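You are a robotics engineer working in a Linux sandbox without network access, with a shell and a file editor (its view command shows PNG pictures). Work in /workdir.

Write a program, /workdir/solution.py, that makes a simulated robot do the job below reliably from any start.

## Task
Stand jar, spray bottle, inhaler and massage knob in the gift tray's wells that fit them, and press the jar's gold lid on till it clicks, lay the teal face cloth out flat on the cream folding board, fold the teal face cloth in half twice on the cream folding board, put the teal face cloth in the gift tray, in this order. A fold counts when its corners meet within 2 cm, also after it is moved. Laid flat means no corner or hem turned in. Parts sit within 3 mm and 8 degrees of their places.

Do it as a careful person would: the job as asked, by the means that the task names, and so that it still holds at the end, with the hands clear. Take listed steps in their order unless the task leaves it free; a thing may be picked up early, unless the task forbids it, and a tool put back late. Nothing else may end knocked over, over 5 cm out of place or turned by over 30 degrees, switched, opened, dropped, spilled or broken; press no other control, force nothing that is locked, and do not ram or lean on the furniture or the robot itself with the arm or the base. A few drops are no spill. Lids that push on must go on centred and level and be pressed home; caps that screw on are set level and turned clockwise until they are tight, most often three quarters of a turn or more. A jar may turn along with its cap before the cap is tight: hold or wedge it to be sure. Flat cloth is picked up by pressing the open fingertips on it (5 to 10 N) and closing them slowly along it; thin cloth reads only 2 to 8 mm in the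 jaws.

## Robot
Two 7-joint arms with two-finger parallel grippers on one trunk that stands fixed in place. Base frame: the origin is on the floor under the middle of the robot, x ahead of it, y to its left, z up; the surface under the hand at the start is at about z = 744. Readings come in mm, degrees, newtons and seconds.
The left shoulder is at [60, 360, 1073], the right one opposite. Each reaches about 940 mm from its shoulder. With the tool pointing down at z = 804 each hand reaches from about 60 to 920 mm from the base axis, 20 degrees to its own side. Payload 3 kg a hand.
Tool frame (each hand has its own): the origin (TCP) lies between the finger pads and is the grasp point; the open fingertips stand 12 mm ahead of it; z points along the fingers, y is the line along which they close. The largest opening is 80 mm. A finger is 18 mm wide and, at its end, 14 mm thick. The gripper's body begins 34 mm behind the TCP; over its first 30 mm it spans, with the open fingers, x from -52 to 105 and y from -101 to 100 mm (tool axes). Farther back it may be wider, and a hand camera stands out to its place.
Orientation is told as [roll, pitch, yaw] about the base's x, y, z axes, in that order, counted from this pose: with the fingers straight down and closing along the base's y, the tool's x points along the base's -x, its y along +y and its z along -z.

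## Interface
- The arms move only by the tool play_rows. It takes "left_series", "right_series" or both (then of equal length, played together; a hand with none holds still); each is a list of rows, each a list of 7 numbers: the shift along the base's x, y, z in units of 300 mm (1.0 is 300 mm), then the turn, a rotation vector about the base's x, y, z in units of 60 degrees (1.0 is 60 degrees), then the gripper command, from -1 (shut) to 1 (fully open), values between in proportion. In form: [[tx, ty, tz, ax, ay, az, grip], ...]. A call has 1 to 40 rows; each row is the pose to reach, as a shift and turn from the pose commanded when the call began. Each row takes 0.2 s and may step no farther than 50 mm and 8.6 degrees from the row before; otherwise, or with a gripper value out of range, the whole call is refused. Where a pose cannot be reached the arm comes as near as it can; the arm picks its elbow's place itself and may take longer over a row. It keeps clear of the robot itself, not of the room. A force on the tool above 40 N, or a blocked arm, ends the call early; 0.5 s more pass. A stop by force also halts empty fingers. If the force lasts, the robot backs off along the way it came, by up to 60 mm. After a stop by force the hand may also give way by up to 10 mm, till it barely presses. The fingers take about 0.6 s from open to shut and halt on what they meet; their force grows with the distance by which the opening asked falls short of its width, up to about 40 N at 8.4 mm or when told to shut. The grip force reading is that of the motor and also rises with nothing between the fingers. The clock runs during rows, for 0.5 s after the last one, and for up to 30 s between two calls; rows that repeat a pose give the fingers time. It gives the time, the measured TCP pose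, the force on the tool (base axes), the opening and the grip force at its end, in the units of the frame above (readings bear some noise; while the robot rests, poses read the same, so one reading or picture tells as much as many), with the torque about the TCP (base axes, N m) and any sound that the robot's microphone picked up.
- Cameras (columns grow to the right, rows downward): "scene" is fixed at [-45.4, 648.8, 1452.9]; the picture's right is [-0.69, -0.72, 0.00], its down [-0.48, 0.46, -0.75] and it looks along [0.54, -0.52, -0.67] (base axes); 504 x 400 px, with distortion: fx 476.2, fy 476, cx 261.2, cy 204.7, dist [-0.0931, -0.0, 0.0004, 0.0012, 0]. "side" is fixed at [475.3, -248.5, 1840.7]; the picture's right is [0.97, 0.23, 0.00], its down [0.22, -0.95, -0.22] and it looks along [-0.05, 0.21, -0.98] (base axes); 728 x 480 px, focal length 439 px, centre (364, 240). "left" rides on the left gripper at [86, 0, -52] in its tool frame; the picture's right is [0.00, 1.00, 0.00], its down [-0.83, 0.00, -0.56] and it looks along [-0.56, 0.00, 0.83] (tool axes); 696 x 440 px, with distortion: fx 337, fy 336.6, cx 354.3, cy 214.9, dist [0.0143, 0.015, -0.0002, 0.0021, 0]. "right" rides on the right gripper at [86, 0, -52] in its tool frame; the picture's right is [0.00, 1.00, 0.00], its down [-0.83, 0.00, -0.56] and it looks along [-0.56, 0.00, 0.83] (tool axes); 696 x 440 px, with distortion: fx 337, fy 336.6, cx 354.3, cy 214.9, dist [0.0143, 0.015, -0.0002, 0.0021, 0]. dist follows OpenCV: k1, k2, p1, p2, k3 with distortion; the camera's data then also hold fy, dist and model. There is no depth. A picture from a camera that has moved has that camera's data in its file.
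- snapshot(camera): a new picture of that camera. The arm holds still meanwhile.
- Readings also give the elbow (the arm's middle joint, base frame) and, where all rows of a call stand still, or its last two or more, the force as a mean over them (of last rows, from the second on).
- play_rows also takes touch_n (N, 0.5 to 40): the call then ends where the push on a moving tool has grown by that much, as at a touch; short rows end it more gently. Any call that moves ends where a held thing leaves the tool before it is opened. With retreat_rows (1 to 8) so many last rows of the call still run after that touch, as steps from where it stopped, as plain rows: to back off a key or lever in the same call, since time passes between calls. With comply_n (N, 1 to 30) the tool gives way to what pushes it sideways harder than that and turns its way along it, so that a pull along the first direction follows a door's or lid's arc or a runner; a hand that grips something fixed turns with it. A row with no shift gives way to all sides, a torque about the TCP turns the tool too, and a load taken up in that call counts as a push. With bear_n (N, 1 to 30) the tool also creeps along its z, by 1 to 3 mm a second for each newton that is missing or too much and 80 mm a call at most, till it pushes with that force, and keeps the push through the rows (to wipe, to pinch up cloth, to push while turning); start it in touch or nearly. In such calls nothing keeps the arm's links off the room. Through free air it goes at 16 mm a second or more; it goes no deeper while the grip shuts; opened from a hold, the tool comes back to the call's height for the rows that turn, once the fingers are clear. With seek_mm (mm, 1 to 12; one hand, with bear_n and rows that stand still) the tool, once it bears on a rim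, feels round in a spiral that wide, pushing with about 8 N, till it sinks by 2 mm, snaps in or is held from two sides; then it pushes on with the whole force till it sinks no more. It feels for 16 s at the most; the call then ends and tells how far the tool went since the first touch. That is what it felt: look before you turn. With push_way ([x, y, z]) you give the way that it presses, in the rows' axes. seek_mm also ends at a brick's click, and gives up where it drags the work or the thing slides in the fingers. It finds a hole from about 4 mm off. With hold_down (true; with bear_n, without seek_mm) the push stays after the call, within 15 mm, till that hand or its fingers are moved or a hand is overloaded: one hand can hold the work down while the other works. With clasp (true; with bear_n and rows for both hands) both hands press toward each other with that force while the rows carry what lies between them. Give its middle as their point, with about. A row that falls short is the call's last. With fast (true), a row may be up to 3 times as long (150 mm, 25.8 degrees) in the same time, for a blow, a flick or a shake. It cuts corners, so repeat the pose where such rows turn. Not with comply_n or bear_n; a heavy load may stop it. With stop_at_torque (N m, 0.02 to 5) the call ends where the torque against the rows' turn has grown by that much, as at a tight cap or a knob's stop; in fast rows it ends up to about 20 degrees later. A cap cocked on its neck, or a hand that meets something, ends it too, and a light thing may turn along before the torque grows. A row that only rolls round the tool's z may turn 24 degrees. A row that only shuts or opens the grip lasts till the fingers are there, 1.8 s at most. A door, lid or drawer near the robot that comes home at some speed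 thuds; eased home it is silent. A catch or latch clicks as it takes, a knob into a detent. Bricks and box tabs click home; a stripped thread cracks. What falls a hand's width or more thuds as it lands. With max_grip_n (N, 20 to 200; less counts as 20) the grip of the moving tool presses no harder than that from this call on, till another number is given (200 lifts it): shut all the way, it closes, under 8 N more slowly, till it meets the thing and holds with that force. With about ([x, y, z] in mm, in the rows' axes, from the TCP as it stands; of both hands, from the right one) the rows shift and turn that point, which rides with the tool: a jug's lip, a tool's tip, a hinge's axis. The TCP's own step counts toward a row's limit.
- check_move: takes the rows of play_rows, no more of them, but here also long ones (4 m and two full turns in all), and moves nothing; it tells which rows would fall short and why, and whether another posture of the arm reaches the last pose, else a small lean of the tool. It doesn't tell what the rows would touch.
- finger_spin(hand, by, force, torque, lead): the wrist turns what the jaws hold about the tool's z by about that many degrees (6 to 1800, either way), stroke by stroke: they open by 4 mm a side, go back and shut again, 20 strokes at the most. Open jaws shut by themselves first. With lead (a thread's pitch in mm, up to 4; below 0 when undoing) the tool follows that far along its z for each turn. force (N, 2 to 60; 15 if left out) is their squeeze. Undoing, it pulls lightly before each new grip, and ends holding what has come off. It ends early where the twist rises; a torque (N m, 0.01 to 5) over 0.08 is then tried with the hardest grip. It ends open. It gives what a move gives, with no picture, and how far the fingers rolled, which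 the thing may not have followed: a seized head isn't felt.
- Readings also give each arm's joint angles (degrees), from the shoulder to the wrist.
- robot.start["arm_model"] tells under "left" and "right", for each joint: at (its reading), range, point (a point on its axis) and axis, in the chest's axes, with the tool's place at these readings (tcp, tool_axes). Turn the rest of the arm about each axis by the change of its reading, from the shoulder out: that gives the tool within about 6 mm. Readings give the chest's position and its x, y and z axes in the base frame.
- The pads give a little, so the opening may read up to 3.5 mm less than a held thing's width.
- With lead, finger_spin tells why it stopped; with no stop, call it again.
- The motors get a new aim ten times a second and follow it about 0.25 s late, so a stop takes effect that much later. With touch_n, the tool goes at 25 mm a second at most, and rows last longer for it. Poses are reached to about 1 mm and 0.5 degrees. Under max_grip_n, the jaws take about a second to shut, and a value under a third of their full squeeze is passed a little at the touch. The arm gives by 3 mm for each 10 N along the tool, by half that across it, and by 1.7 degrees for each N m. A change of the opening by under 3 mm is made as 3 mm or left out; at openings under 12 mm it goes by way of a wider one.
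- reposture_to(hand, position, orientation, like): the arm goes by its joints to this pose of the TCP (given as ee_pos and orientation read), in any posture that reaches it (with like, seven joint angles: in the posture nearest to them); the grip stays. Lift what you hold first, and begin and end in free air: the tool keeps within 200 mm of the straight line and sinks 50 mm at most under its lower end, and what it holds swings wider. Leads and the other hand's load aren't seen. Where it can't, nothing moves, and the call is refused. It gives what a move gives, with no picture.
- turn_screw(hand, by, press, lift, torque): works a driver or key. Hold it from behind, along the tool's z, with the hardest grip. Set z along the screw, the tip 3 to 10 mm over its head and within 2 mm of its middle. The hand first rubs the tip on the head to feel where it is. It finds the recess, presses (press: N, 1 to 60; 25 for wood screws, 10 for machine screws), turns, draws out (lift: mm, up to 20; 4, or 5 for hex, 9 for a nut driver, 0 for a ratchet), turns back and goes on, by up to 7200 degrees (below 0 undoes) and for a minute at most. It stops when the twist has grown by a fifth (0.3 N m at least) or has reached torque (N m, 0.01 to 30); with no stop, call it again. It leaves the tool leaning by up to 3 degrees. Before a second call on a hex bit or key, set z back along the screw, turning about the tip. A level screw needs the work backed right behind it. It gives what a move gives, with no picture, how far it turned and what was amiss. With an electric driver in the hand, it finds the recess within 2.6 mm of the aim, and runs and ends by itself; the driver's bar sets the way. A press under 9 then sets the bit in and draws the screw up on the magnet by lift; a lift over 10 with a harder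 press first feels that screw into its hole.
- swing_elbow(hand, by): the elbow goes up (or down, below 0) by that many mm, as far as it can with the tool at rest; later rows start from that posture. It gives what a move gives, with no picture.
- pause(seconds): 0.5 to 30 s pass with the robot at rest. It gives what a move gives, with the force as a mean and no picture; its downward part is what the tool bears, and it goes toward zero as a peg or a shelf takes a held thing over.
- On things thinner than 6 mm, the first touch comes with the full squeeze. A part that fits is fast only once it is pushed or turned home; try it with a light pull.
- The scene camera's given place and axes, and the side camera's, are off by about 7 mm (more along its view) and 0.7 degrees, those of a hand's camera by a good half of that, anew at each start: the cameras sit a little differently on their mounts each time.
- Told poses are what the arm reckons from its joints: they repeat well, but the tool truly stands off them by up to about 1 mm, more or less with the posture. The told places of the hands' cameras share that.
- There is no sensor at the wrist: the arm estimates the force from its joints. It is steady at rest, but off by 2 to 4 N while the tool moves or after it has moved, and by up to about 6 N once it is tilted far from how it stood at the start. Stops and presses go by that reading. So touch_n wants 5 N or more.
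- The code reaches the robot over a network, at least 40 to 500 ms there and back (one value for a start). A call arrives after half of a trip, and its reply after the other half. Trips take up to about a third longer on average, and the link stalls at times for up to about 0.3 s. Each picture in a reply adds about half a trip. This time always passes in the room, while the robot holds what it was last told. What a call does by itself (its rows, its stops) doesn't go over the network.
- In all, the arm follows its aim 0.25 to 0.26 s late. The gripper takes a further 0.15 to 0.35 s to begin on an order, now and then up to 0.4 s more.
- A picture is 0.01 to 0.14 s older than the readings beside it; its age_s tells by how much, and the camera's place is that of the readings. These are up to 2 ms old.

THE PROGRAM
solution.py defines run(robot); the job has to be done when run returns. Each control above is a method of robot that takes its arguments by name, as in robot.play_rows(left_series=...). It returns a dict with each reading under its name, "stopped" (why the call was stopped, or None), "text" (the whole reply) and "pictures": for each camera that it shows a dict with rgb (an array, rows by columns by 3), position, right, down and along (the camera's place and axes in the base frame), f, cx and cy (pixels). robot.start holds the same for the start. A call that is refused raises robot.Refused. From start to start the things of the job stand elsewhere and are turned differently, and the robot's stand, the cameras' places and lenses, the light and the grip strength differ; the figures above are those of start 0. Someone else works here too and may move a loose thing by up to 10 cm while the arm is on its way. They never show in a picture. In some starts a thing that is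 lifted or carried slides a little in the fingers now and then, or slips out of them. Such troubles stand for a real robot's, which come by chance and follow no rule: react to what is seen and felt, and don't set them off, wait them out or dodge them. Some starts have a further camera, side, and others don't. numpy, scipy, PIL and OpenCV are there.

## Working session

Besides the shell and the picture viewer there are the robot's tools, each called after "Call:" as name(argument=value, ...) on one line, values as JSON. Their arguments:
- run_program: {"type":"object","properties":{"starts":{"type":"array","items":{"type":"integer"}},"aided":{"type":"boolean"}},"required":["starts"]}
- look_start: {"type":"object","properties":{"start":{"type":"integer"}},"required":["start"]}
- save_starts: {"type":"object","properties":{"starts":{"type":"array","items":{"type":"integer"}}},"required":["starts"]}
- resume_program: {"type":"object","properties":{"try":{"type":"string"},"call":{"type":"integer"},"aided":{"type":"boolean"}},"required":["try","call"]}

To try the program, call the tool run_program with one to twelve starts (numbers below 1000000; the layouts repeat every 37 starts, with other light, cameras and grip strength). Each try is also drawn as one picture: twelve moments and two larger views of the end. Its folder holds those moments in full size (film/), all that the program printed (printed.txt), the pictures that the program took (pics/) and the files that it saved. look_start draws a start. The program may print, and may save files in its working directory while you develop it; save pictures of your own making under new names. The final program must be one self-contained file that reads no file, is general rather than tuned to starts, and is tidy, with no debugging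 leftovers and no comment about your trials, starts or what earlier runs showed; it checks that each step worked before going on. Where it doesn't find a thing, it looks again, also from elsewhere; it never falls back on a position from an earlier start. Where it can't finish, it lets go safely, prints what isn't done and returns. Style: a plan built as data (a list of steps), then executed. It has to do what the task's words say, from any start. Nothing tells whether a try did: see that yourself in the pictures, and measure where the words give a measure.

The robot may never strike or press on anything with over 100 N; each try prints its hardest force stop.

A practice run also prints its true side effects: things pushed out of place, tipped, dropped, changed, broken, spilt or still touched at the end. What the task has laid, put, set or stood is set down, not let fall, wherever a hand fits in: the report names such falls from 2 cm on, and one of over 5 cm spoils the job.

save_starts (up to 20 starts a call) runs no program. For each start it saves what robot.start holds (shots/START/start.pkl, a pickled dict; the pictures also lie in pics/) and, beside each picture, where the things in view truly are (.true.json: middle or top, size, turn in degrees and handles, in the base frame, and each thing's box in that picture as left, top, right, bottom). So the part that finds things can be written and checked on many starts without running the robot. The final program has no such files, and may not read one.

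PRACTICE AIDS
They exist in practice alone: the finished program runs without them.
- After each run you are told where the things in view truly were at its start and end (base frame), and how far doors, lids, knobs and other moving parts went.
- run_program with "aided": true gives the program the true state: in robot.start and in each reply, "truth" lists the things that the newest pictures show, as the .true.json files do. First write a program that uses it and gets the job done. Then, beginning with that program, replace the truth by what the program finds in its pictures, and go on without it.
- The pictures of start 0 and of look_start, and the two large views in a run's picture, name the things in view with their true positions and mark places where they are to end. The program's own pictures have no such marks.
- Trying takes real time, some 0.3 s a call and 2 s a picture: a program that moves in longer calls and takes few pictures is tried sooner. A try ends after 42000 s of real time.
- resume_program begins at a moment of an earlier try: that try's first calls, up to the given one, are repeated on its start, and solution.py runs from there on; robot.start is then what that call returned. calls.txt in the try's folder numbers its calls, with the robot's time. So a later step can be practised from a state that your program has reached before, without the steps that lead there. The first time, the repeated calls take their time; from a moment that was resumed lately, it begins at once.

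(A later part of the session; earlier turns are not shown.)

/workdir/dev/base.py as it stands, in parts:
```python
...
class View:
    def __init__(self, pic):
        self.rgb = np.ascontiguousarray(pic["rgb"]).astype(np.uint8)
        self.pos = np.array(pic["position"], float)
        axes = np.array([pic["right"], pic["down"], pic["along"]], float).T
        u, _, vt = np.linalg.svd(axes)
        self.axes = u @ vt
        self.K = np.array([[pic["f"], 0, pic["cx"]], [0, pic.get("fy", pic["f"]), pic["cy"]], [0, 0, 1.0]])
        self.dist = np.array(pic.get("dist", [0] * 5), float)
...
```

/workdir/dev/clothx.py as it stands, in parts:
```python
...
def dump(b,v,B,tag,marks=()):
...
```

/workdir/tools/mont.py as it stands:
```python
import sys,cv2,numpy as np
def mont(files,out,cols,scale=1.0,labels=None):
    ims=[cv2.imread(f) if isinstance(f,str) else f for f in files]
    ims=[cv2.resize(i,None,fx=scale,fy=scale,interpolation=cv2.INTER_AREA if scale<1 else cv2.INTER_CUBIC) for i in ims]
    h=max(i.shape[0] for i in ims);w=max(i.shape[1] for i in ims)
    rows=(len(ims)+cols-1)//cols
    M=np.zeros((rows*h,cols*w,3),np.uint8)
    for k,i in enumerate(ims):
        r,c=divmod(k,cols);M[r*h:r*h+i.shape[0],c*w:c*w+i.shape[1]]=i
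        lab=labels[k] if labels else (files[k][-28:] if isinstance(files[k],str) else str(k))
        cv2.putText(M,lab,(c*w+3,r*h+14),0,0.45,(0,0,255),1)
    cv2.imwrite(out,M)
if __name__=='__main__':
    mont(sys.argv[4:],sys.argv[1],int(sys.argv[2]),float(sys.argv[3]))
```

```bash
cd /workdir; d=$(ls -d runs/* | tail -1); grep -E 'wall|limit' $d/log.txt | cut -c1-200;  python3 tools/mont.py scratch/m1.png 3 1 $(ls $d/pics/*.png | grep -v 000_)
```

```text
wall 0 0 52.2 [-1.4, -0.7, 0.1] [0.14, -0.11, 0.1]
wall 0 10 43.9 [-0.1, -1.1, -0.8] [0.03, -0.05, 0.14]
wall 0 20 34.1 [-2.0, -0.8, 1.2] [0.06, -0.08, 0.0]
wall 0 30 22.9 [-0.3, -1.1, 0.0] [0.05, -0.15, -0.06]
wall 0 40 14.9 [-2.2, -1.1, 0.8] [0.06, -0.11, 0.04]
wall 20 30 25.0 [-0.4, -0.2, 0.0] [0.02, -0.07, 0.1]
wall -20 30 24.8 [-0.4, 1.2, -0.1] [-0.11, -0.08, -0.05]
wall -20 0 58.0 [0.5, 0.3, -1.4] [0.06, 0.05, 0.12]
wall -45 0 82.6 [-0.5, -0.9, -0.5] [0.1, -0.04, 0.03]
[67.1 real 3.4] left [649.1, 84.9, 899.5] [0.0, 0.2, -89.9] w8.5 gf0.2 F[0.1, -1.0, 0.3] stopped in row 1 (left hand): the force on the tool passed its limit at 40 N (the readings are from after the s
wall -90 0 100.9 [0.1, -1.0, 0.3] [0.03, 0.11, -0.06]
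wall -90 20 80.0 [0.8, 1.1, -1.7] [-0.11, 0.06, 0.07]
[77.2 real 3.4] left [684.3, 85.2, 900.3] [30.1, 0.1, -90.2] w0.0 gf0.2 F[0.6, 0.2, -1.9] stopped in row 1 (left hand): the force on the tool passed its limit at 40 N (the readings are from after the 
wall -90 30 65.7 [0.6, 0.2, -1.9] [-0.2, -0.15, 0.02]
```

View /workdir/scratch/m1.png

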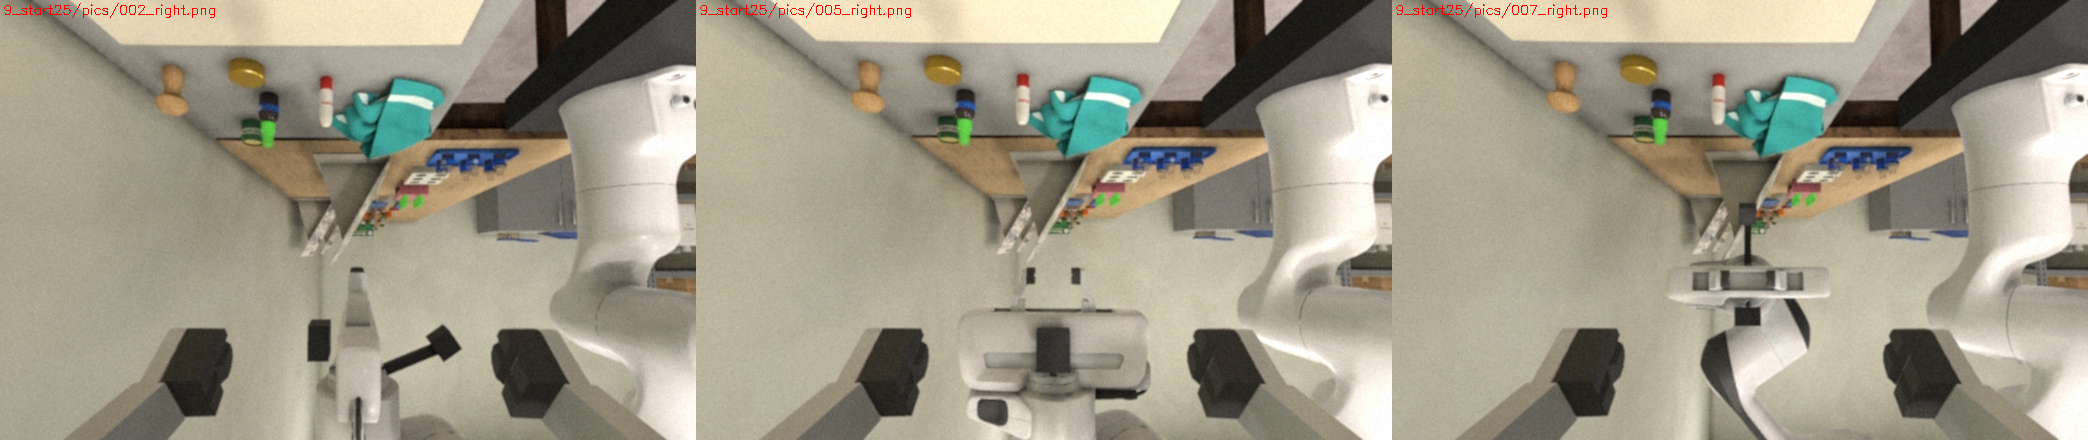

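```bash
cd /workdir; mkdir -p src; cat > src/10_head.py <<'E'
"""Pack a gift tray: four things into their wells, the lid onto the jar, and a face cloth
that is spread on the folding board, folded twice and laid into the tray's compartment.

Lengths are in mm, angles in degrees, all in the robot's base frame.
"""
import itertools
import math
from collections import namedtuple

import cv2
import numpy as np
from scipy import ndimage
from scipy.optimize import least_squares
from scipy.spatial.transform import Rotation

HANDS = ("left", "right")
OTHER = {"left": "right", "right": "left"}
SIDE = {"left": 1.0, "right": -1.0}
UP = np.array([0.0, 0.0, 1.0])

# Measures of the workplace and of the things.
TABLE_Z = 740.0
BOARD_Z = 744.0
BOARD_HALF = 183.0
WALL_BEHIND_BOARD = 228.0       # from the board's middle
TABLE_HALF_DEPTH = 220.0


class Trouble(Exception):
    """A step cannot be completed."""


# ---------------------------------------------------------------- geometry

def unit(v):
    v = np.asarray(v, float)
    return v / max(np.linalg.norm(v), 1e-9)


def dist(a, b):
    return float(np.linalg.norm(np.subtract(a, b)))


def at_height(xy, z):
    xy = np.asarray(xy, float)[..., :2]
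    return np.concatenate([xy, np.full(xy.shape[:-1] + (1,), float(z))], -1)


def heading(v):
    return math.degrees(math.atan2(v[1], v[0]))


def direction(angle):
    return np.array([math.cos(math.radians(angle)), math.sin(math.radians(angle))])


def across(v):
    return np.array([-v[1], v[0]])


def spin(angle):
    return np.column_stack([direction(angle), direction(angle + 90)])


def wrap(angle, period=360.0):
    return (angle + period / 2) % period - period / 2


def turn(axis, angle):
    return Rotation.from_rotvec(unit(axis) * math.radians(angle)).as_matrix()


def tool(yaw=0.0, pitch=0.0, roll=0.0):
    """The tool's axes (columns) for an orientation; a negative pitch points the fingers ahead."""
    return Rotation.from_euler("xyz", [roll, pitch, yaw], degrees=True).as_matrix() @ np.diag([-1.0, 1.0, -1.0])


def ring(n):
    a = np.arange(n) * 2 * math.pi / n
    return np.column_stack([np.cos(a), np.sin(a)])


def disc(radius):
    return cv2.getStructuringElement(cv2.MORPH_ELLIPSE, (2 * int(radius) + 1,) * 2)


E
cat > src/20_view.py <<'E'
# ---------------------------------------------------------------- pictures

class View:
    """A picture and its camera. `mount` corrects the camera's told place, in its own axes."""

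    def __init__(self, picture, mount=None):
        self.rgb = np.ascontiguousarray(picture["rgb"], np.uint8)
        u, _, vt = np.linalg.svd(np.array([picture[k] for k in ("right", "down", "along")], float).T)
        self.told = np.array(picture["position"], float), u @ vt
        self.lens = np.array([[picture["f"], 0, picture["cx"]],
                              [0, picture.get("fy", picture["f"]), picture["cy"]], [0, 0, 1.0]])
        self.distortion = np.array(picture.get("dist", [0] * 5), float)
        self.hidden = np.zeros(self.rgb.shape[:2], np.uint8)
        self.correct(np.zeros(6) if mount is None else mount)

    def correct(self, mount):
        place, axes = self.told
        self.place = place + axes @ mount[:3]
        self.axes = axes @ Rotation.from_rotvec(np.radians(mount[3:])).as_matrix()

    def project(self, points):
        points = np.asarray(points, float)
        c = (points.reshape(-1, 3) - self.place) @ self.axes
        x, y = np.clip(c[:, :2] / np.maximum(c[:, 2:], 1.0), -1.6, 1.6).T
        k1, k2, p1, p2, k3 = self.distortion
        r2 = x * x + y * y
        gain = 1 + r2 * (k1 + r2 * (k2 + r2 * k3))
        u = x * gain + 2 * p1 * x * y + p2 * (r2 + 2 * x * x)
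        v = y * gain + p1 * (r2 + 2 * y * y) + 2 * p2 * x * y
        pixels = np.column_stack([u, v]) * np.diag(self.lens)[:2] + self.lens[:2, 2]
        return pixels.reshape(points.shape[:-1] + (2,))

    def on_plane(self, pixels, z):
        """Where the rays through these pixels meet the height z."""
        flat = cv2.undistortPoints(np.asarray(pixels, float).reshape(-1, 1, 2), self.lens, self.distortion)
        rays = np.column_stack([flat.reshape(-1, 2), np.ones(len(flat))]) @ self.axes.T
        return self.place[:2] + rays[:, :2] * ((z - self.place[2]) / np.minimum(rays[:, 2:], -1e-3))

    def sample(self, points, image=None):
        """The picture's values at a 2-D array of points, and where they are in plain sight."""
        pixels = self.project(points).astype(np.float32)
        u, v = pixels[..., 0], pixels[..., 1]
        values = cv2.remap(self.rgb if image is None else image, u, v, cv2.INTER_LINEAR)
        hidden = cv2.remap(self.hidden, u, v, cv2.INTER_NEAREST, borderMode=cv2.BORDER_CONSTANT, borderValue=1)
        return values, hidden == 0

    def hide(self, points):
        """Mark the outline of these points as blocking the sight."""
        hull = cv2.convexHull(np.round(self.project(points)).astype(np.int32))
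        cv2.fillConvexPoly(self.hidden, hull, 1)


class Plan:
    """A view redrawn from above at one height: rows run along x, columns along y."""

    def __init__(self, view, low, high, z, step=1.0):
        self.low, self.step = np.array(low, float), step
        self.grid = np.stack(np.meshgrid(np.arange(low[0], high[0], step), np.arange(low[1], high[1], step),
                                         indexing="ij"), -1)
        self.rgb, self.seen = view.sample(at_height(self.grid, z))

    def cell(self, xy):
        return (np.asarray(xy, float) - self.low) / self.step

    def place(self, cell):
        return self.low + np.asarray(cell, float) * self.step

    def read(self, image, xy):
        return ndimage.map_coordinates(image, np.moveaxis(self.cell(xy), -1, 0), order=1, mode="constant")


def log_brightness(rgb):
    return np.log(rgb.astype(np.float32).mean(-1) + 8)


def find_edges(view, points, outward, reach, least):
    """From each point look along `outward` for the steepest fall in brightness.

    Returns the pixels of these edges and which of the points have a clear one.
    """
    offsets = np.linspace(-reach, reach, 49)
    values, seen = view.sample(points[:, None] + outward[:, None] * offsets[:, None], view.rgb.astype(np.float32))
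    level = values.mean(-1)
    fall = -ndimage.gaussian_filter1d(level, 1.5, axis=1, order=1, mode="nearest")
    fall[~ndimage.minimum_filter1d(seen, 11, axis=1)] = 0
    best = np.clip(fall.argmax(1), 1, len(offsets) - 2)
    rows = np.arange(len(points))
    before, peak, after = (fall[rows, best + k] for k in (-1, 0, 1))
    fine = np.clip(0.5 * (before - after) / np.minimum(before - 2 * peak + after, -1e-6), -1, 1)
    offset = (best + fine) * (offsets[1] - offsets[0]) - reach
    inner, outer = level[rows, np.maximum(best - 5, 0)], level[rows, np.minimum(best + 5, len(offsets) - 1)]
    clear = (before > 0) & (after > 0) & (inner - outer > least * inner) & (np.abs(offset) < 0.9 * reach)
    return view.project(points + outward * offset[:, None]), clear


# ---------------------------------------------------------------- the board and the cameras' mounts

def find_board(views):
    """The middle of the bright square, roughly, or None."""
    step, total = 3.0, 0.0
    half = round(BOARD_HALF / step)
    for view in views:
        plan = Plan(view, (100, -600), (1150, 950), BOARD_Z, step)
        level = log_brightness(plan.rgb)
        clear = ndimage.minimum_filter(plan.seen, 7)
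        sides = []
        for axis in (0, 1):
            rise = np.where(clear, ndimage.gaussian_filter1d(level, 1.5, axis=axis, order=1), 0).clip(-0.04, 0.04)
            line = ndimage.uniform_filter1d(rise, 2 * half, axis=1 - axis) / 0.04
            sides += [np.roll(line, half, axis), -np.roll(line, -half, axis)]
        total = np.maximum(total, np.array(sides))
    score = total.sum(0) + 2 * total.min(0)
    best = np.unravel_index(score.argmax(), score.shape)
    return plan.place(best) if score[best] > 2.0 else None


def board_edges(view, board, reach):
    """Pixels on the board's rim, and the outward direction (degrees from the board's x) of their side."""
    angles = np.repeat([0, 90, 180, 270], 30)
    normals = np.array([direction(board[2] + a) for a in angles])
    along = np.tile(np.linspace(-0.94, 0.94, 30), 4)[:, None] * (normals @ spin(-90))
    points = at_height(board[:2] + BOARD_HALF * (normals + along), BOARD_Z)
    pixels, clear = find_edges(view, points, at_height(normals, 0), reach, 0.08)
    clear &= (normals @ (view.place[:2] - board[:2])) < BOARD_HALF + 20      # no side face in sight
    return pixels[clear], angles[clear]


def calibrate(views, board):
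    """Fit the board (x, y, turn) and both cameras' mounts to pictures of it. Returns them and the misfit."""
    values = np.concatenate([board, np.zeros(12)])
    doubt = np.tile([3.0, 3.0, 3.0, 0.35, 0.35, 0.35], 2)

    def apply(values):
        for hand, view in views:
            view.correct(values[3:].reshape(2, 6)[HANDS.index(hand)])

    def misfit(values, edges):
        apply(values)
        parts = [(values[3:] / doubt) * 1.5]
        for (_, view), (pixels, angles) in zip(views, edges):
            if len(pixels):
                a = np.radians(values[2] + angles)
                offsets = view.on_plane(pixels, BOARD_Z) - values[:2]
                parts.append(offsets[:, 0] * np.cos(a) + offsets[:, 1] * np.sin(a) - BOARD_HALF)
        return np.concatenate(parts)

    for reach in (20.0, 8.0):
        apply(values)
        edges = [board_edges(view, values[:3], reach) for _, view in views]
        fit = least_squares(misfit, values, args=(edges,), loss="cauchy", f_scale=reach / 8, max_nfev=20)
        values = fit.x
    apply(values)
    error = float(np.median(np.abs(fit.fun[12:]))) if len(fit.fun) > 150 else math.inf
    return values[:3], dict(zip(HANDS, values[3:].reshape(2, 6))), error


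E
cat > tools/off.py <<'E'
import sys,json,glob,os,time,re
sys.path.insert(0,'/workdir/tools')
from mont import mont
import numpy as np, cv2
def loadsrc(*pats):
    g={'__name__':'sol'}
    for f in sorted(glob.glob('/workdir/src/*.py')):
        exec(compile(open(f).read(),f,'exec'),g)
    return g
globals().update({k:v for k,v in loadsrc().items() if not k.startswith('__')})
def pic(f):
    d=json.load(open(f[:-4]+'.json')); d['rgb']=cv2.cvtColor(cv2.imread(f),cv2.COLOR_BGR2RGB); return d
def run8(d):
    m=json.load(open(d+'/meta.json')); fs=[f for f in sorted(glob.glob(d+'/pics/*.png')) if not os.path.basename(f).startswith('000')]
    out=[]
    for f,(c,tag,p,R) in zip(fs,m['tags']):
        v=View(pic(f)); v.tcp=np.array(p); v.R=np.array(R); v.f=f
        for s in (1,-1):
            v.hide(np.array([[x,s*y,z] for x in(-13,13) for y,z in((37,15),(57,15),(37,-20),(72,-20))])@v.R.T+v.tcp)
        out.append((c,tag,v))
    return out,m['T']
def bgr(i): return cv2.cvtColor(i,cv2.COLOR_RGB2BGR)
E
cat > scratch/t1.py <<'E'
import sys; sys.path.insert(0,'/workdir/tools')
from off import *
import pickle
np.set_printoptions(precision=2,suppress=True,linewidth=200)
M={}
for d in sorted(glob.glob('runs/008*')):
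    vs,T=run8(d); t=time.time()
    b=find_board([v for c,tag,v in vs if tag=='survey']); t1=time.time()
    B,m,e=calibrate([(c,v) for c,tag,v in vs if tag in('survey','cal')],np.r_[b,0])
    tb=np.r_[T['cream folding board']['top'][:2],0]
    print(d[-7:],b-tb[:2],B-tb,m['left'],m['right'],round(e,2),round(t1-t,2),round(time.time()-t1,2)); M[d]=m
pickle.dump(M,open('scratch/m8.pkl','wb'))
E
python3 scratch/t1.py
```

```text
_start0 [-2.  2.] [-2.82  0.41  0.19] [-0.22  1.66 -3.98 -0.19  0.25  0.05] [-0.01 -1.29 13.27  0.14  0.06 -0.47] 0.57 0.07 0.2
_start1 [-1. -1.] [0.97 0.56 0.11] [-0.95 -5.13  6.39 -0.38  0.32 -0.35] [ 0.88 -0.85  7.31 -0.35 -0.09 -0.2 ] 0.41 0.07 0.19
start11 [2. 2.] [-1.74 -0.22  0.35] [ 2.21  1.35 -1.04  0.25 -0.41 -0.01] [ 0.27 -4.37  1.67 -0.12  0.1  -0.18] 0.22 0.06 0.12
start14 [ 2. -1.] [-0.53 -1.99  0.03] [ 2.83  0.33  2.72  0.17 -0.21  0.14] [-3.87  6.56  5.77  0.04 -0.31  0.09] 0.22 0.06 0.17
start26 [1. 1.] [-1.08  1.89 -0.15] [ 0.72 -3.06  1.9  -0.23 -0.32  0.03] [-2.16 -0.93  3.39  0.13  0.37 -0.3 ] 0.21 0.06 0.16
start28 [-3.  5.] [-1.22 -0.14  0.2 ] [-0.77 -1.07  1.51 -0.23 -0.17 -0.31] [-6.08  1.55  0.06 -0.19  0.19 -0.29] 0.25 0.05 0.12
_start5 [ 2. -7.] [-0.49 -1.91  0.56] [ 1.62 -0.45 -4.67 -0.07  0.23 -0.78] [ 2.04 -0.06  6.28  0.15  0.15 -0.4 ] 0.44 0.06 0.14
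_start8 [ 3. -2.] [ 0.31 -1.53 -0.09] [ 3.2  -1.3   9.03 -0.1  -0.23 -0.34] [-1.27 -0.25  0.83  0.01 -0.21 -0.15] 0.27 0.05 0.12
```

```bash
cd /workdir; cat > scratch/t2.py <<'E'
import sys; sys.path.insert(0,'/workdir/tools')
from off import *
np.set_printoptions(precision=2,suppress=True,linewidth=200)
for d in sorted(glob.glob('runs/008*')):
    vs,T=run8(d)
    tb=np.r_[T['cream folding board']['top'][:2],0]
    V=[(c,v) for c,tag,v in vs if tag in('survey','cal')]
    B,m,e=calibrate(V,tb)
    print(d,e, [ (v.told[0]-v.tcp)@v.R for c,v in V[:2]], V[0][1].lens[0], V[1][1].lens[0])
    if d.endswith(('t0','t5')):
      for c,v in V:
        px,an=board_edges(v,B,8); a=np.radians(B[2]+an); o=v.on_plane(px,744)-B[:2]; r=o[:,0]*np.cos(a)+o[:,1]*np.sin(a)-183
        print('  ',c,(v.told[0]-v.tcp)@v.R,[(k,int((an==k).sum()),round(np.median(r[an==k]),2),round(np.std(r[an==k]),2)) for k in (0,90,180,270) if (an==k).any()])
    E=[board_edges(v,B,8) for c,v in V]
    def mis(x):
        out=[x[3:15]/np.tile([3,3,3,.35,.35,.35],2)]
        for (c,v),(px,an) in zip(V,E):
            v.correct(x[3:15].reshape(2,6)[HANDS.index(c)])
            a=np.radians(x[2]+an); o=v.on_plane(px,744)-x[:2]; out.append(o[:,0]*np.cos(a)+o[:,1]*np.sin(a)-183-x[15])
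        return np.concatenate(out)
    f=least_squares(mis,np.r_[B,m['left'],m['right'],0],loss='cauchy')
    print('   free size',f.x[:3]-tb,f.x[3:],np.median(abs(f.fun[12:])).round(2))
E
python3 scratch/t2.py | sed 's/np.float64//g'
```

```text
runs/008_start0 0.5820920981454947 [array([ 88.5 ,  -0.92, -51.7 ]), array([ 87.81,  -0.68, -52.01])] [337.    0.  354.3] [337.    0.  354.3]
   left [ 88.5   -0.92 -51.7 ] [(0, 30, (0.17), (0.45)), (180, 17, (-0.02), (0.1))]
   right [ 87.81  -0.68 -52.01] [(0, 30, (0.32), (0.47)), (90, 30, (-0.28), (0.29)), (180, 30, (0.5), (0.31)), (270, 30, (1.66), (0.32))]
   right [ 87.6   -0.08 -51.79] [(0, 24, (0.5), (0.3)), (90, 25, (0.82), (0.22)), (270, 24, (-0.72), (0.2))]
   right [ 87.52   0.32 -51.55] [(0, 16, (0.07), (0.17)), (90, 22, (-1.58), (0.2)), (180, 23, (-0.82), (0.16)), (270, 15, (0.52), (0.12))]
   right [ 86.54  -1.1  -51.93] [(0, 17, (0.58), (0.14)), (90, 3, (-0.29), (0.04)), (180, 14, (-1.66), (0.15)), (270, 30, (-0.21), (0.28))]
   left [ 88.1   -0.44 -51.61] [(0, 25, (-0.1), (0.32)), (90, 27, (0.39), (0.21)), (270, 26, (0.22), (0.15))]
   left [ 86.63  -2.4  -51.76] [(0, 18, (-1.0), (0.24)), (90, 16, (-0.55), (0.04)), (180, 24, (0.69), (0.07)), (270, 22, (0.12), (0.28))]
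   left [ 88.47   0.9  -51.49] [(0, 20, (-2.35), (0.47)), (90, 30, (0.36), (0.53)), (180, 15, (0.91), (0.06)), (270, 9, (-1.12), (0.1))]
   free size [-2.4  -0.04  0.21] [ 1.07  2.55 -8.96 -0.16  0.04 -0.05 -1.42 -1.77  8.28 -0.    0.1  -0.39  2.76] 0.4
runs/008_start1 0.3980267213178479 [array([ 85.29,   0.36, -52.13]), array([ 86.08,   0.38, -52.23])] [337.    0.  354.3] [337.    0.  354.3]
   free size [ 1.53  0.3  -0.06] [-2.01 -4.34  2.61 -0.37  0.44 -0.27  0.89 -0.06  3.29 -0.3  -0.18  0.05  2.38] 0.33
runs/008_start11 0.22406247152981962 [array([ 87.75,  -1.  , -51.72]), array([ 86.45,  -0.44, -51.67])] [337.    0.  354.3] [337.    0.  354.3]
   free size [-1.38 -0.27  0.25] [ 1.83  2.02 -3.07  0.29 -0.35  0.03  0.39 -3.93 -0.44 -0.09  0.05 -0.05  1.24] 0.2
runs/008_start14 0.22278986913849508 [array([ 87.04,  -2.12, -51.93]), array([ 87.22,  -1.07, -51.33])] [337.    0.  354.3] [337.    0.  354.3]
   free size [-0.35 -2.16  0.05] [ 3.09  0.09  0.55  0.11 -0.24  0.13 -5.22  6.76  3.84  0.02 -0.21  0.07  1.18] 0.14
runs/008_start26 0.21330662154460356 [array([ 86.64,   1.93, -51.72]), array([ 86.51,   0.75, -51.54])] [337.    0.  354.3] [337.    0.  354.3]
   free size [-0.57  1.71 -0.06] [ 0.58 -2.75 -0.69 -0.24 -0.28 -0.1  -3.09 -0.36  0.2   0.14  0.36 -0.37  1.57] 0.18
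runs/008_start28 0.24468961225730368 [array([ 87.63,  -0.75, -51.94]), array([ 87.41,  -0.09, -52.34])] [337.    0.  354.3] [337.    0.  354.3]
   free size [-0.79 -0.15  0.14] [-1.3  -0.72 -0.98 -0.24 -0.08 -0.34 -6.11  1.71 -2.62 -0.22  0.14 -0.18  1.55] 0.19
runs/008_start5 0.4461670348853488 [array([ 86.51,  -2.28, -52.21]), array([ 85.35,  -1.23, -52.85])] [337.    0.  354.3] [337.    0.  354.3]
   left [ 86.51  -2.28 -52.21] [(0, 3, (5.2), (0.27)), (270, 14, (-0.14), (0.47))]
   right [ 85.35  -1.23 -52.85] [(0, 24, (0.08), (0.66)), (90, 15, (0.49), (0.25)), (270, 30, (0.46), (0.37))]
   right [ 86.49  -0.81 -51.91] [(0, 23, (0.99), (0.15)), (90, 25, (0.84), (0.17)), (270, 25, (-0.1), (0.27))]
   right [ 86.96  -0.82 -51.71] [(0, 16, (0.44), (0.23)), (90, 23, (-0.32), (0.28)), (180, 23, (-0.58), (0.21)), (270, 15, (-0.63), (0.12))]
   right [ 85.54  -0.91 -51.83] [(0, 18, (-0.56), (0.24)), (90, 5, (0.36), (0.07)), (180, 15, (0.3), (0.1)), (270, 30, (-0.52), (0.22))]
   left [ 87.38  -0.31 -52.28] [(0, 25, (-0.7), (0.76)), (90, 25, (-0.0), (0.12)), (270, 25, (0.71), (0.12))]
   left [ 84.53  -1.44 -52.61] [(0, 18, (-0.05), (0.25)), (90, 17, (-0.43), (0.13)), (180, 23, (-0.36), (0.17)), (270, 22, (1.0), (0.44))]
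   left [ 88.26  -1.37 -51.75] [(0, 19, (-0.75), (0.63)), (90, 30, (0.04), (0.16)), (180, 15, (1.53), (0.16)), (270, 10, (0.02), (0.12))]
   free size [-0.14 -1.97  0.43] [ 1.44  0.07 -6.14 -0.03  0.25 -0.71  1.78  0.34  4.81  0.18  0.15 -0.25  0.9 ] 0.45
runs/008_start8 0.2653449907397061 [array([ 85.67,  -1.25, -52.21]), array([ 85.63,  -0.41, -52.11])] [337.    0.  354.3] [337.    0.  354.3]
   free size [ 0.7  -1.47 -0.05] [ 2.78 -1.    6.66 -0.1  -0.14 -0.42 -0.89 -0.13 -1.53 -0.03 -0.27 -0.15  1.48] 0.2
```

```bash
cd /workdir; cat > scratch/t3.py <<'E'
import sys; sys.path.insert(0,'/workdir/tools')
from off import *
np.set_printoptions(precision=2,suppress=True,linewidth=200)
a=math.radians(34)
N=np.array([[0,1,0],[-math.cos(a),0,-math.sin(a)],[-math.sin(a),0,math.cos(a)]]).T
for d in ['runs/008_start0','runs/008_start5']:
    vs,T=run8(d)
    for h in HANDS:
      for c,tag,v in vs:
        if c==h: print(c,tag[:6],v.tcp,'base off',v.told[0]-v.tcp-v.R@[86,0,-52],'rot base',Rotation.from_matrix(v.told[1]@(v.R@N).T).as_rotvec(degrees=True),json.load(open(v.f[:-4]+'.json'))['age_s'])
E
python3 scratch/t3.py
```

```text
left survey [ 480.1  400.2 1129.2] base off [-2.51 -0.92  0.23] rot base [ 0.02 -0.16  0.1 ] 0.032
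left cal [ 474.2   24.3 1011.9] base off [-2.13 -0.44  0.04] rot base [-0.08 -0.21  0.11] 0.035
left cal [465.3  66.9 953.6] base off [-2.45 -0.42 -0.11] rot base [-0.21 -0.09  0.09] 0.037
left cal [465.   58.5 954.4] base off [-2.42 -1.15 -0.08] rot base [ 0.09 -0.12  0.03] 0.05
left items [ 550.3  363.7 1033.1] base off [-2.22 -0.81  0.36] rot base [-0.02 -0.15  0.09] 0.056
left green  [511.9 438.4 859.7] base off [-2.3  -0.78  0.3 ] rot base [-0.04 -0.18  0.05] 0.041
left sealed [607.1 462.7 860.6] base off [-2.52 -0.46  0.1 ] rot base [-0.04 -0.16 -0.01] 0.025
left white  [657.6 347.8 860.7] base off [-2.29 -0.89 -0.45] rot base [-0.1  -0.1   0.07] 0.049
left wooden [421.4 235.7 859.9] base off [-2.29 -0.78 -0.15] rot base [ 0.01 -0.18  0.06] 0.034
left gold l [563.1 275.6 860. ] base off [-2.51 -0.67 -0.05] rot base [-0.   -0.2   0.05] 0.029
right survey [ 480.3  -99.9 1129.7] base off [-1.77 -0.68  0.38] rot base [-0.05 -0.23  0.09] 0.054
right cal [ 475.2   24.9 1011.4] base off [-1.61 -0.08  0.13] rot base [-0.03 -0.23  0.13] 0.041
right cal [463.7 -15.9 953.8] base off [-0.95 -1.29 -0.18] rot base [ 0.24 -0.04  0.02] 0.052
right cal [466.   -9.2 953.7] base off [-1.16 -0.39  0.02] rot base [-0.16 -0.1   0.1 ] 0.043
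right wells [ 404.5 -316.8  960.6] base off [-1.01 -0.7  -0.08] rot base [-0.01 -0.23  0.05] 0.045
right wells [ 425.7 -385.4  829.7] base off [-0.96 -0.62 -0.15] rot base [ 0.   -0.19  0.02] 0.053
right wells [ 424.8 -315.8  830. ] base off [-1.12 -0.78 -0.25] rot base [ 0.1  -0.19  0.02] 0.037
right wells [ 426.  -246.5  830. ] base off [-1.67 -0.53 -0.3 ] rot base [-0.03 -0.13  0.16] 0.027
right wells [ 365.6 -316.2  879.8] base off [-1.02 -0.41 -0.3 ] rot base [-0.03 -0.19  0.06] 0.023
left survey [ 479.4  399.6 1130.2] base off [-0.45 -2.28  0.31] rot base [-0.01 -0.15  0.  ] 0.038
left cal [ 675.1   24.  1010.2] base off [-1.29 -0.31  0.56] rot base [-0.22 -0.38  0.09] 0.028
left cal [664.2  67.6 954.9] base off [-0.66 -2.01  0.35] rot base [-0.32 -0.09  0.2 ] 0.026
left cal [665.7  58.7 953.4] base off [-0.61 -2.58  0.16] rot base [ 0.11 -0.23 -0.13] 0.056
left items [ 728.9  365.5 1039.1] base off [-0.71 -3.13 -0.7 ] rot base [ 0.21 -0.25  0.07] 0.054
left green  [810.7 354.3 860.1] base off [-1.07 -2.33 -1.15] rot base [-0.08 -0.29  0.01] 0.033
left sealed [734.6 394.6 857.9] base off [-0.23 -2.2   0.35] rot base [-0.08 -0.21 -0.04] 0.051
left white  [864.9 245.7 860.7] base off [-0.5 -1.7 -0. ] rot base [-0.08 -0.24 -0.03] 0.03
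left wooden [877.4 386.6 859.7] base off [-0.59 -2.21  0.02] rot base [-0.07 -0.32  0.04] 0.032
left gold l [545.1 243.4 859.8] base off [ 0.37 -2.72  1.15] rot base [-0.18  0.13 -0.04] 0.041
right survey [ 479.1 -100.8 1129.9] base off [ 0.81 -1.23  0.7 ] rot base [-0.04 -0.04  0.03] 0.04
right cal [ 676.2   23.2 1012.4] base off [-0.49 -0.81  0.02] rot base [-0.13 -0.22  0.06] 0.039
right cal [663.6 -13.8 952.5] base off [ 0.33 -1.25 -0.11] rot base [ 0.18 -0.16 -0.04] 0.028
right cal [665.9  -9.2 954.7] base off [-0.35 -0.94 -0.25] rot base [-0.21 -0.16  0.24] 0.03
right wells [ 754.  -323.2  960.1] base off [-0.61 -0.63 -0.98] rot base [-0.03 -0.36 -0.  ] 0.027
right wells [ 774.6 -393.1  830. ] base off [-0.62 -1.   -0.5 ] rot base [-0.09 -0.2  -0.04] 0.028
right wells [ 773.6 -323.2  829.3] base off [-0.19 -0.96 -0.35] rot base [-0.   -0.29 -0.03] 0.037
right wells [ 774.5 -252.9  829.9] base off [-0.19 -0.49  0.  ] rot base [-0.17 -0.23 -0.04] 0.056
right wells [ 714.4 -323.4  880.5] base off [-0.09 -0.88 -0.15] rot base [-0.05 -0.22 -0.02] 0.051
```

```bash
cd /workdir; ls; ls src dev tools scratch runs; cat src/10_head.py; cat src/20_view.py
```

```text
dev
pics
runs
scratch
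shots
solution.py
src
start0
tools
dev:
__pycache__
base.py
clothx.py

runs:
002_start1
004_start0
005_start0
005_start2
005_start6
005_start9
006_start0
007_start0
007_start10
007_start18
007_start7
008_start0
008_start1
008_start11
008_start14
008_start26
008_start28
008_start5
008_start8
009_start25

scratch:
m1.png
m8.pkl
t1.py
t2.py
t3.py

src:
10_head.py
20_view.py

tools:
heaps.py
mont.py
off.py
summ.py
"""Pack a gift tray: four things into their wells, the lid onto the jar, and a face cloth
that is spread on the folding board, folded twice and laid into the tray's compartment.

Lengths are in mm, angles in degrees, all in the robot's base frame.
"""
import itertools
import math
from collections import namedtuple

import cv2
import numpy as np
from scipy import ndimage
from scipy.optimize import least_squares
from scipy.spatial.transform import Rotation

HANDS = ("left", "right")
OTHER = {"left": "right", "right": "left"}
SIDE = {"left": 1.0, "right": -1.0}
UP = np.array([0.0, 0.0, 1.0])

# Measures of the workplace and of the things.
TABLE_Z = 740.0
BOARD_Z = 744.0
BOARD_HALF = 183.0
WALL_BEHIND_BOARD = 228.0       # from the board's middle
TABLE_HALF_DEPTH = 220.0


class Trouble(Exception):
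    """A step cannot be completed."""


# ---------------------------------------------------------------- geometry

def unit(v):
    v = np.asarray(v, float)
    return v / max(np.linalg.norm(v), 1e-9)


def dist(a, b):
    return float(np.linalg.norm(np.subtract(a, b)))


def at_height(xy, z):
    xy = np.asarray(xy, float)[..., :2]
    return np.concatenate([xy, np.full(xy.shape[:-1] + (1,), float(z))], -1)


def heading(v):
    return math.degrees(math.atan2(v[1], v[0]))


def direction(angle):
    return np.array([math.cos(math.radians(angle)), math.sin(math.radians(angle))])


def across(v):
    return np.array([-v[1], v[0]])


def spin(angle):
    return np.column_stack([direction(angle), direction(angle + 90)])


def wrap(angle, period=360.0):
    return (angle + period / 2) % period - period / 2


def turn(axis, angle):
    return Rotation.from_rotvec(unit(axis) * math.radians(angle)).as_matrix()


def tool(yaw=0.0, pitch=0.0, roll=0.0):
    """The tool's axes (columns) for an orientation; a negative pitch points the fingers ahead."""
    return Rotation.from_euler("xyz", [roll, pitch, yaw], degrees=True).as_matrix() @ np.diag([-1.0, 1.0, -1.0])


def ring(n):
    a = np.arange(n) * 2 * math.pi / n
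    return np.column_stack([np.cos(a), np.sin(a)])


def disc(radius):
    return cv2.getStructuringElement(cv2.MORPH_ELLIPSE, (2 * int(radius) + 1,) * 2)


# ---------------------------------------------------------------- pictures

class View:
    """A picture and its camera. `mount` corrects the camera's told place, in its own axes."""

    def __init__(self, picture, mount=None):
        self.rgb = np.ascontiguousarray(picture["rgb"], np.uint8)
        u, _, vt = np.linalg.svd(np.array([picture[k] for k in ("right", "down", "along")], float).T)
        self.told = np.array(picture["position"], float), u @ vt
        self.lens = np.array([[picture["f"], 0, picture["cx"]],
                              [0, picture.get("fy", picture["f"]), picture["cy"]], [0, 0, 1.0]])
        self.distortion = np.array(picture.get("dist", [0] * 5), float)
        self.hidden = np.zeros(self.rgb.shape[:2], np.uint8)
        self.correct(np.zeros(6) if mount is None else mount)

    def correct(self, mount):
        place, axes = self.told
        self.place = place + axes @ mount[:3]
        self.axes = axes @ Rotation.from_rotvec(np.radians(mount[3:])).as_matrix()

    def project(self, points):
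        points = np.asarray(points, float)
        c = (points.reshape(-1, 3) - self.place) @ self.axes
        x, y = np.clip(c[:, :2] / np.maximum(c[:, 2:], 1.0), -1.6, 1.6).T
        k1, k2, p1, p2, k3 = self.distortion
        r2 = x * x + y * y
        gain = 1 + r2 * (k1 + r2 * (k2 + r2 * k3))
        u = x * gain + 2 * p1 * x * y + p2 * (r2 + 2 * x * x)
        v = y * gain + p1 * (r2 + 2 * y * y) + 2 * p2 * x * y
        pixels = np.column_stack([u, v]) * np.diag(self.lens)[:2] + self.lens[:2, 2]
        return pixels.reshape(points.shape[:-1] + (2,))

    def on_plane(self, pixels, z):
        """Where the rays through these pixels meet the height z."""
        flat = cv2.undistortPoints(np.asarray(pixels, float).reshape(-1, 1, 2), self.lens, self.distortion)
        rays = np.column_stack([flat.reshape(-1, 2), np.ones(len(flat))]) @ self.axes.T
        return self.place[:2] + rays[:, :2] * ((z - self.place[2]) / np.minimum(rays[:, 2:], -1e-3))

    def sample(self, points, image=None):
        """The picture's values at a 2-D array of points, and where they are in plain sight."""
        pixels = self.project(points).astype(np.float32)
        u, v = pixels[..., 0], pixels[..., 1]
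        values = cv2.remap(self.rgb if image is None else image, u, v, cv2.INTER_LINEAR)
        hidden = cv2.remap(self.hidden, u, v, cv2.INTER_NEAREST, borderMode=cv2.BORDER_CONSTANT, borderValue=1)
        return values, hidden == 0

    def hide(self, points):
        """Mark the outline of these points as blocking the sight."""
        hull = cv2.convexHull(np.round(self.project(points)).astype(np.int32))
        cv2.fillConvexPoly(self.hidden, hull, 1)


class Plan:
    """A view redrawn from above at one height: rows run along x, columns along y."""

    def __init__(self, view, low, high, z, step=1.0):
        self.low, self.step = np.array(low, float), step
        self.grid = np.stack(np.meshgrid(np.arange(low[0], high[0], step), np.arange(low[1], high[1], step),
                                         indexing="ij"), -1)
        self.rgb, self.seen = view.sample(at_height(self.grid, z))

    def cell(self, xy):
        return (np.asarray(xy, float) - self.low) / self.step

    def place(self, cell):
        return self.low + np.asarray(cell, float) * self.step

    def read(self, image, xy):
        return ndimage.map_coordinates(image, np.moveaxis(self.cell(xy), -1, 0), order=1, mode="constant")


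def log_brightness(rgb):
    return np.log(rgb.astype(np.float32).mean(-1) + 8)


def find_edges(view, points, outward, reach, least):
    """From each point look along `outward` for the steepest fall in brightness.

    Returns the pixels of these edges and which of the points have a clear one.
    """
    offsets = np.linspace(-reach, reach, 49)
    values, seen = view.sample(points[:, None] + outward[:, None] * offsets[:, None], view.rgb.astype(np.float32))
    level = values.mean(-1)
    fall = -ndimage.gaussian_filter1d(level, 1.5, axis=1, order=1, mode="nearest")
    fall[~ndimage.minimum_filter1d(seen, 11, axis=1)] = 0
    best = np.clip(fall.argmax(1), 1, len(offsets) - 2)
    rows = np.arange(len(points))
    before, peak, after = (fall[rows, best + k] for k in (-1, 0, 1))
    fine = np.clip(0.5 * (before - after) / np.minimum(before - 2 * peak + after, -1e-6), -1, 1)
    offset = (best + fine) * (offsets[1] - offsets[0]) - reach
    inner, outer = level[rows, np.maximum(best - 5, 0)], level[rows, np.minimum(best + 5, len(offsets) - 1)]
    clear = (before > 0) & (after > 0) & (inner - outer > least * inner) & (np.abs(offset) < 0.9 * reach)
    return view.project(points + outward * offset[:, None]), clear


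# ---------------------------------------------------------------- the board and the cameras' mounts

def find_board(views):
    """The middle of the bright square, roughly, or None."""
    step, total = 3.0, 0.0
    half = round(BOARD_HALF / step)
    for view in views:
        plan = Plan(view, (100, -600), (1150, 950), BOARD_Z, step)
        level = log_brightness(plan.rgb)
        clear = ndimage.minimum_filter(plan.seen, 7)
        sides = []
        for axis in (0, 1):
            rise = np.where(clear, ndimage.gaussian_filter1d(level, 1.5, axis=axis, order=1), 0).clip(-0.04, 0.04)
            line = ndimage.uniform_filter1d(rise, 2 * half, axis=1 - axis) / 0.04
            sides += [np.roll(line, half, axis), -np.roll(line, -half, axis)]
        total = np.maximum(total, np.array(sides))
    score = total.sum(0) + 2 * total.min(0)
    best = np.unravel_index(score.argmax(), score.shape)
    return plan.place(best) if score[best] > 2.0 else None


def board_edges(view, board, reach):
    """Pixels on the board's rim, and the outward direction (degrees from the board's x) of their side."""
    angles = np.repeat([0, 90, 180, 270], 30)
    normals = np.array([direction(board[2] + a) for a in angles])
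    along = np.tile(np.linspace(-0.94, 0.94, 30), 4)[:, None] * (normals @ spin(-90))
    points = at_height(board[:2] + BOARD_HALF * (normals + along), BOARD_Z)
    pixels, clear = find_edges(view, points, at_height(normals, 0), reach, 0.08)
    clear &= (normals @ (view.place[:2] - board[:2])) < BOARD_HALF + 20      # no side face in sight
    return pixels[clear], angles[clear]


def calibrate(views, board):
    """Fit the board (x, y, turn) and both cameras' mounts to pictures of it. Returns them and the misfit."""
    values = np.concatenate([board, np.zeros(12)])
    doubt = np.tile([3.0, 3.0, 3.0, 0.35, 0.35, 0.35], 2)

    def apply(values):
        for hand, view in views:
            view.correct(values[3:].reshape(2, 6)[HANDS.index(hand)])

    def misfit(values, edges):
        apply(values)
        parts = [(values[3:] / doubt) * 1.5]
        for (_, view), (pixels, angles) in zip(views, edges):
            if len(pixels):
                a = np.radians(values[2] + angles)
                offsets = view.on_plane(pixels, BOARD_Z) - values[:2]
                parts.append(offsets[:, 0] * np.cos(a) + offsets[:, 1] * np.sin(a) - BOARD_HALF)
        return np.concatenate(parts)

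    for reach in (20.0, 8.0):
        apply(values)
        edges = [board_edges(view, values[:3], reach) for _, view in views]
        fit = least_squares(misfit, values, args=(edges,), loss="cauchy", f_scale=reach / 8, max_nfev=20)
        values = fit.x
    apply(values)
    error = float(np.median(np.abs(fit.fun[12:]))) if len(fit.fun) > 150 else math.inf
    return values[:3], dict(zip(HANDS, values[3:].reshape(2, 6))), error
```

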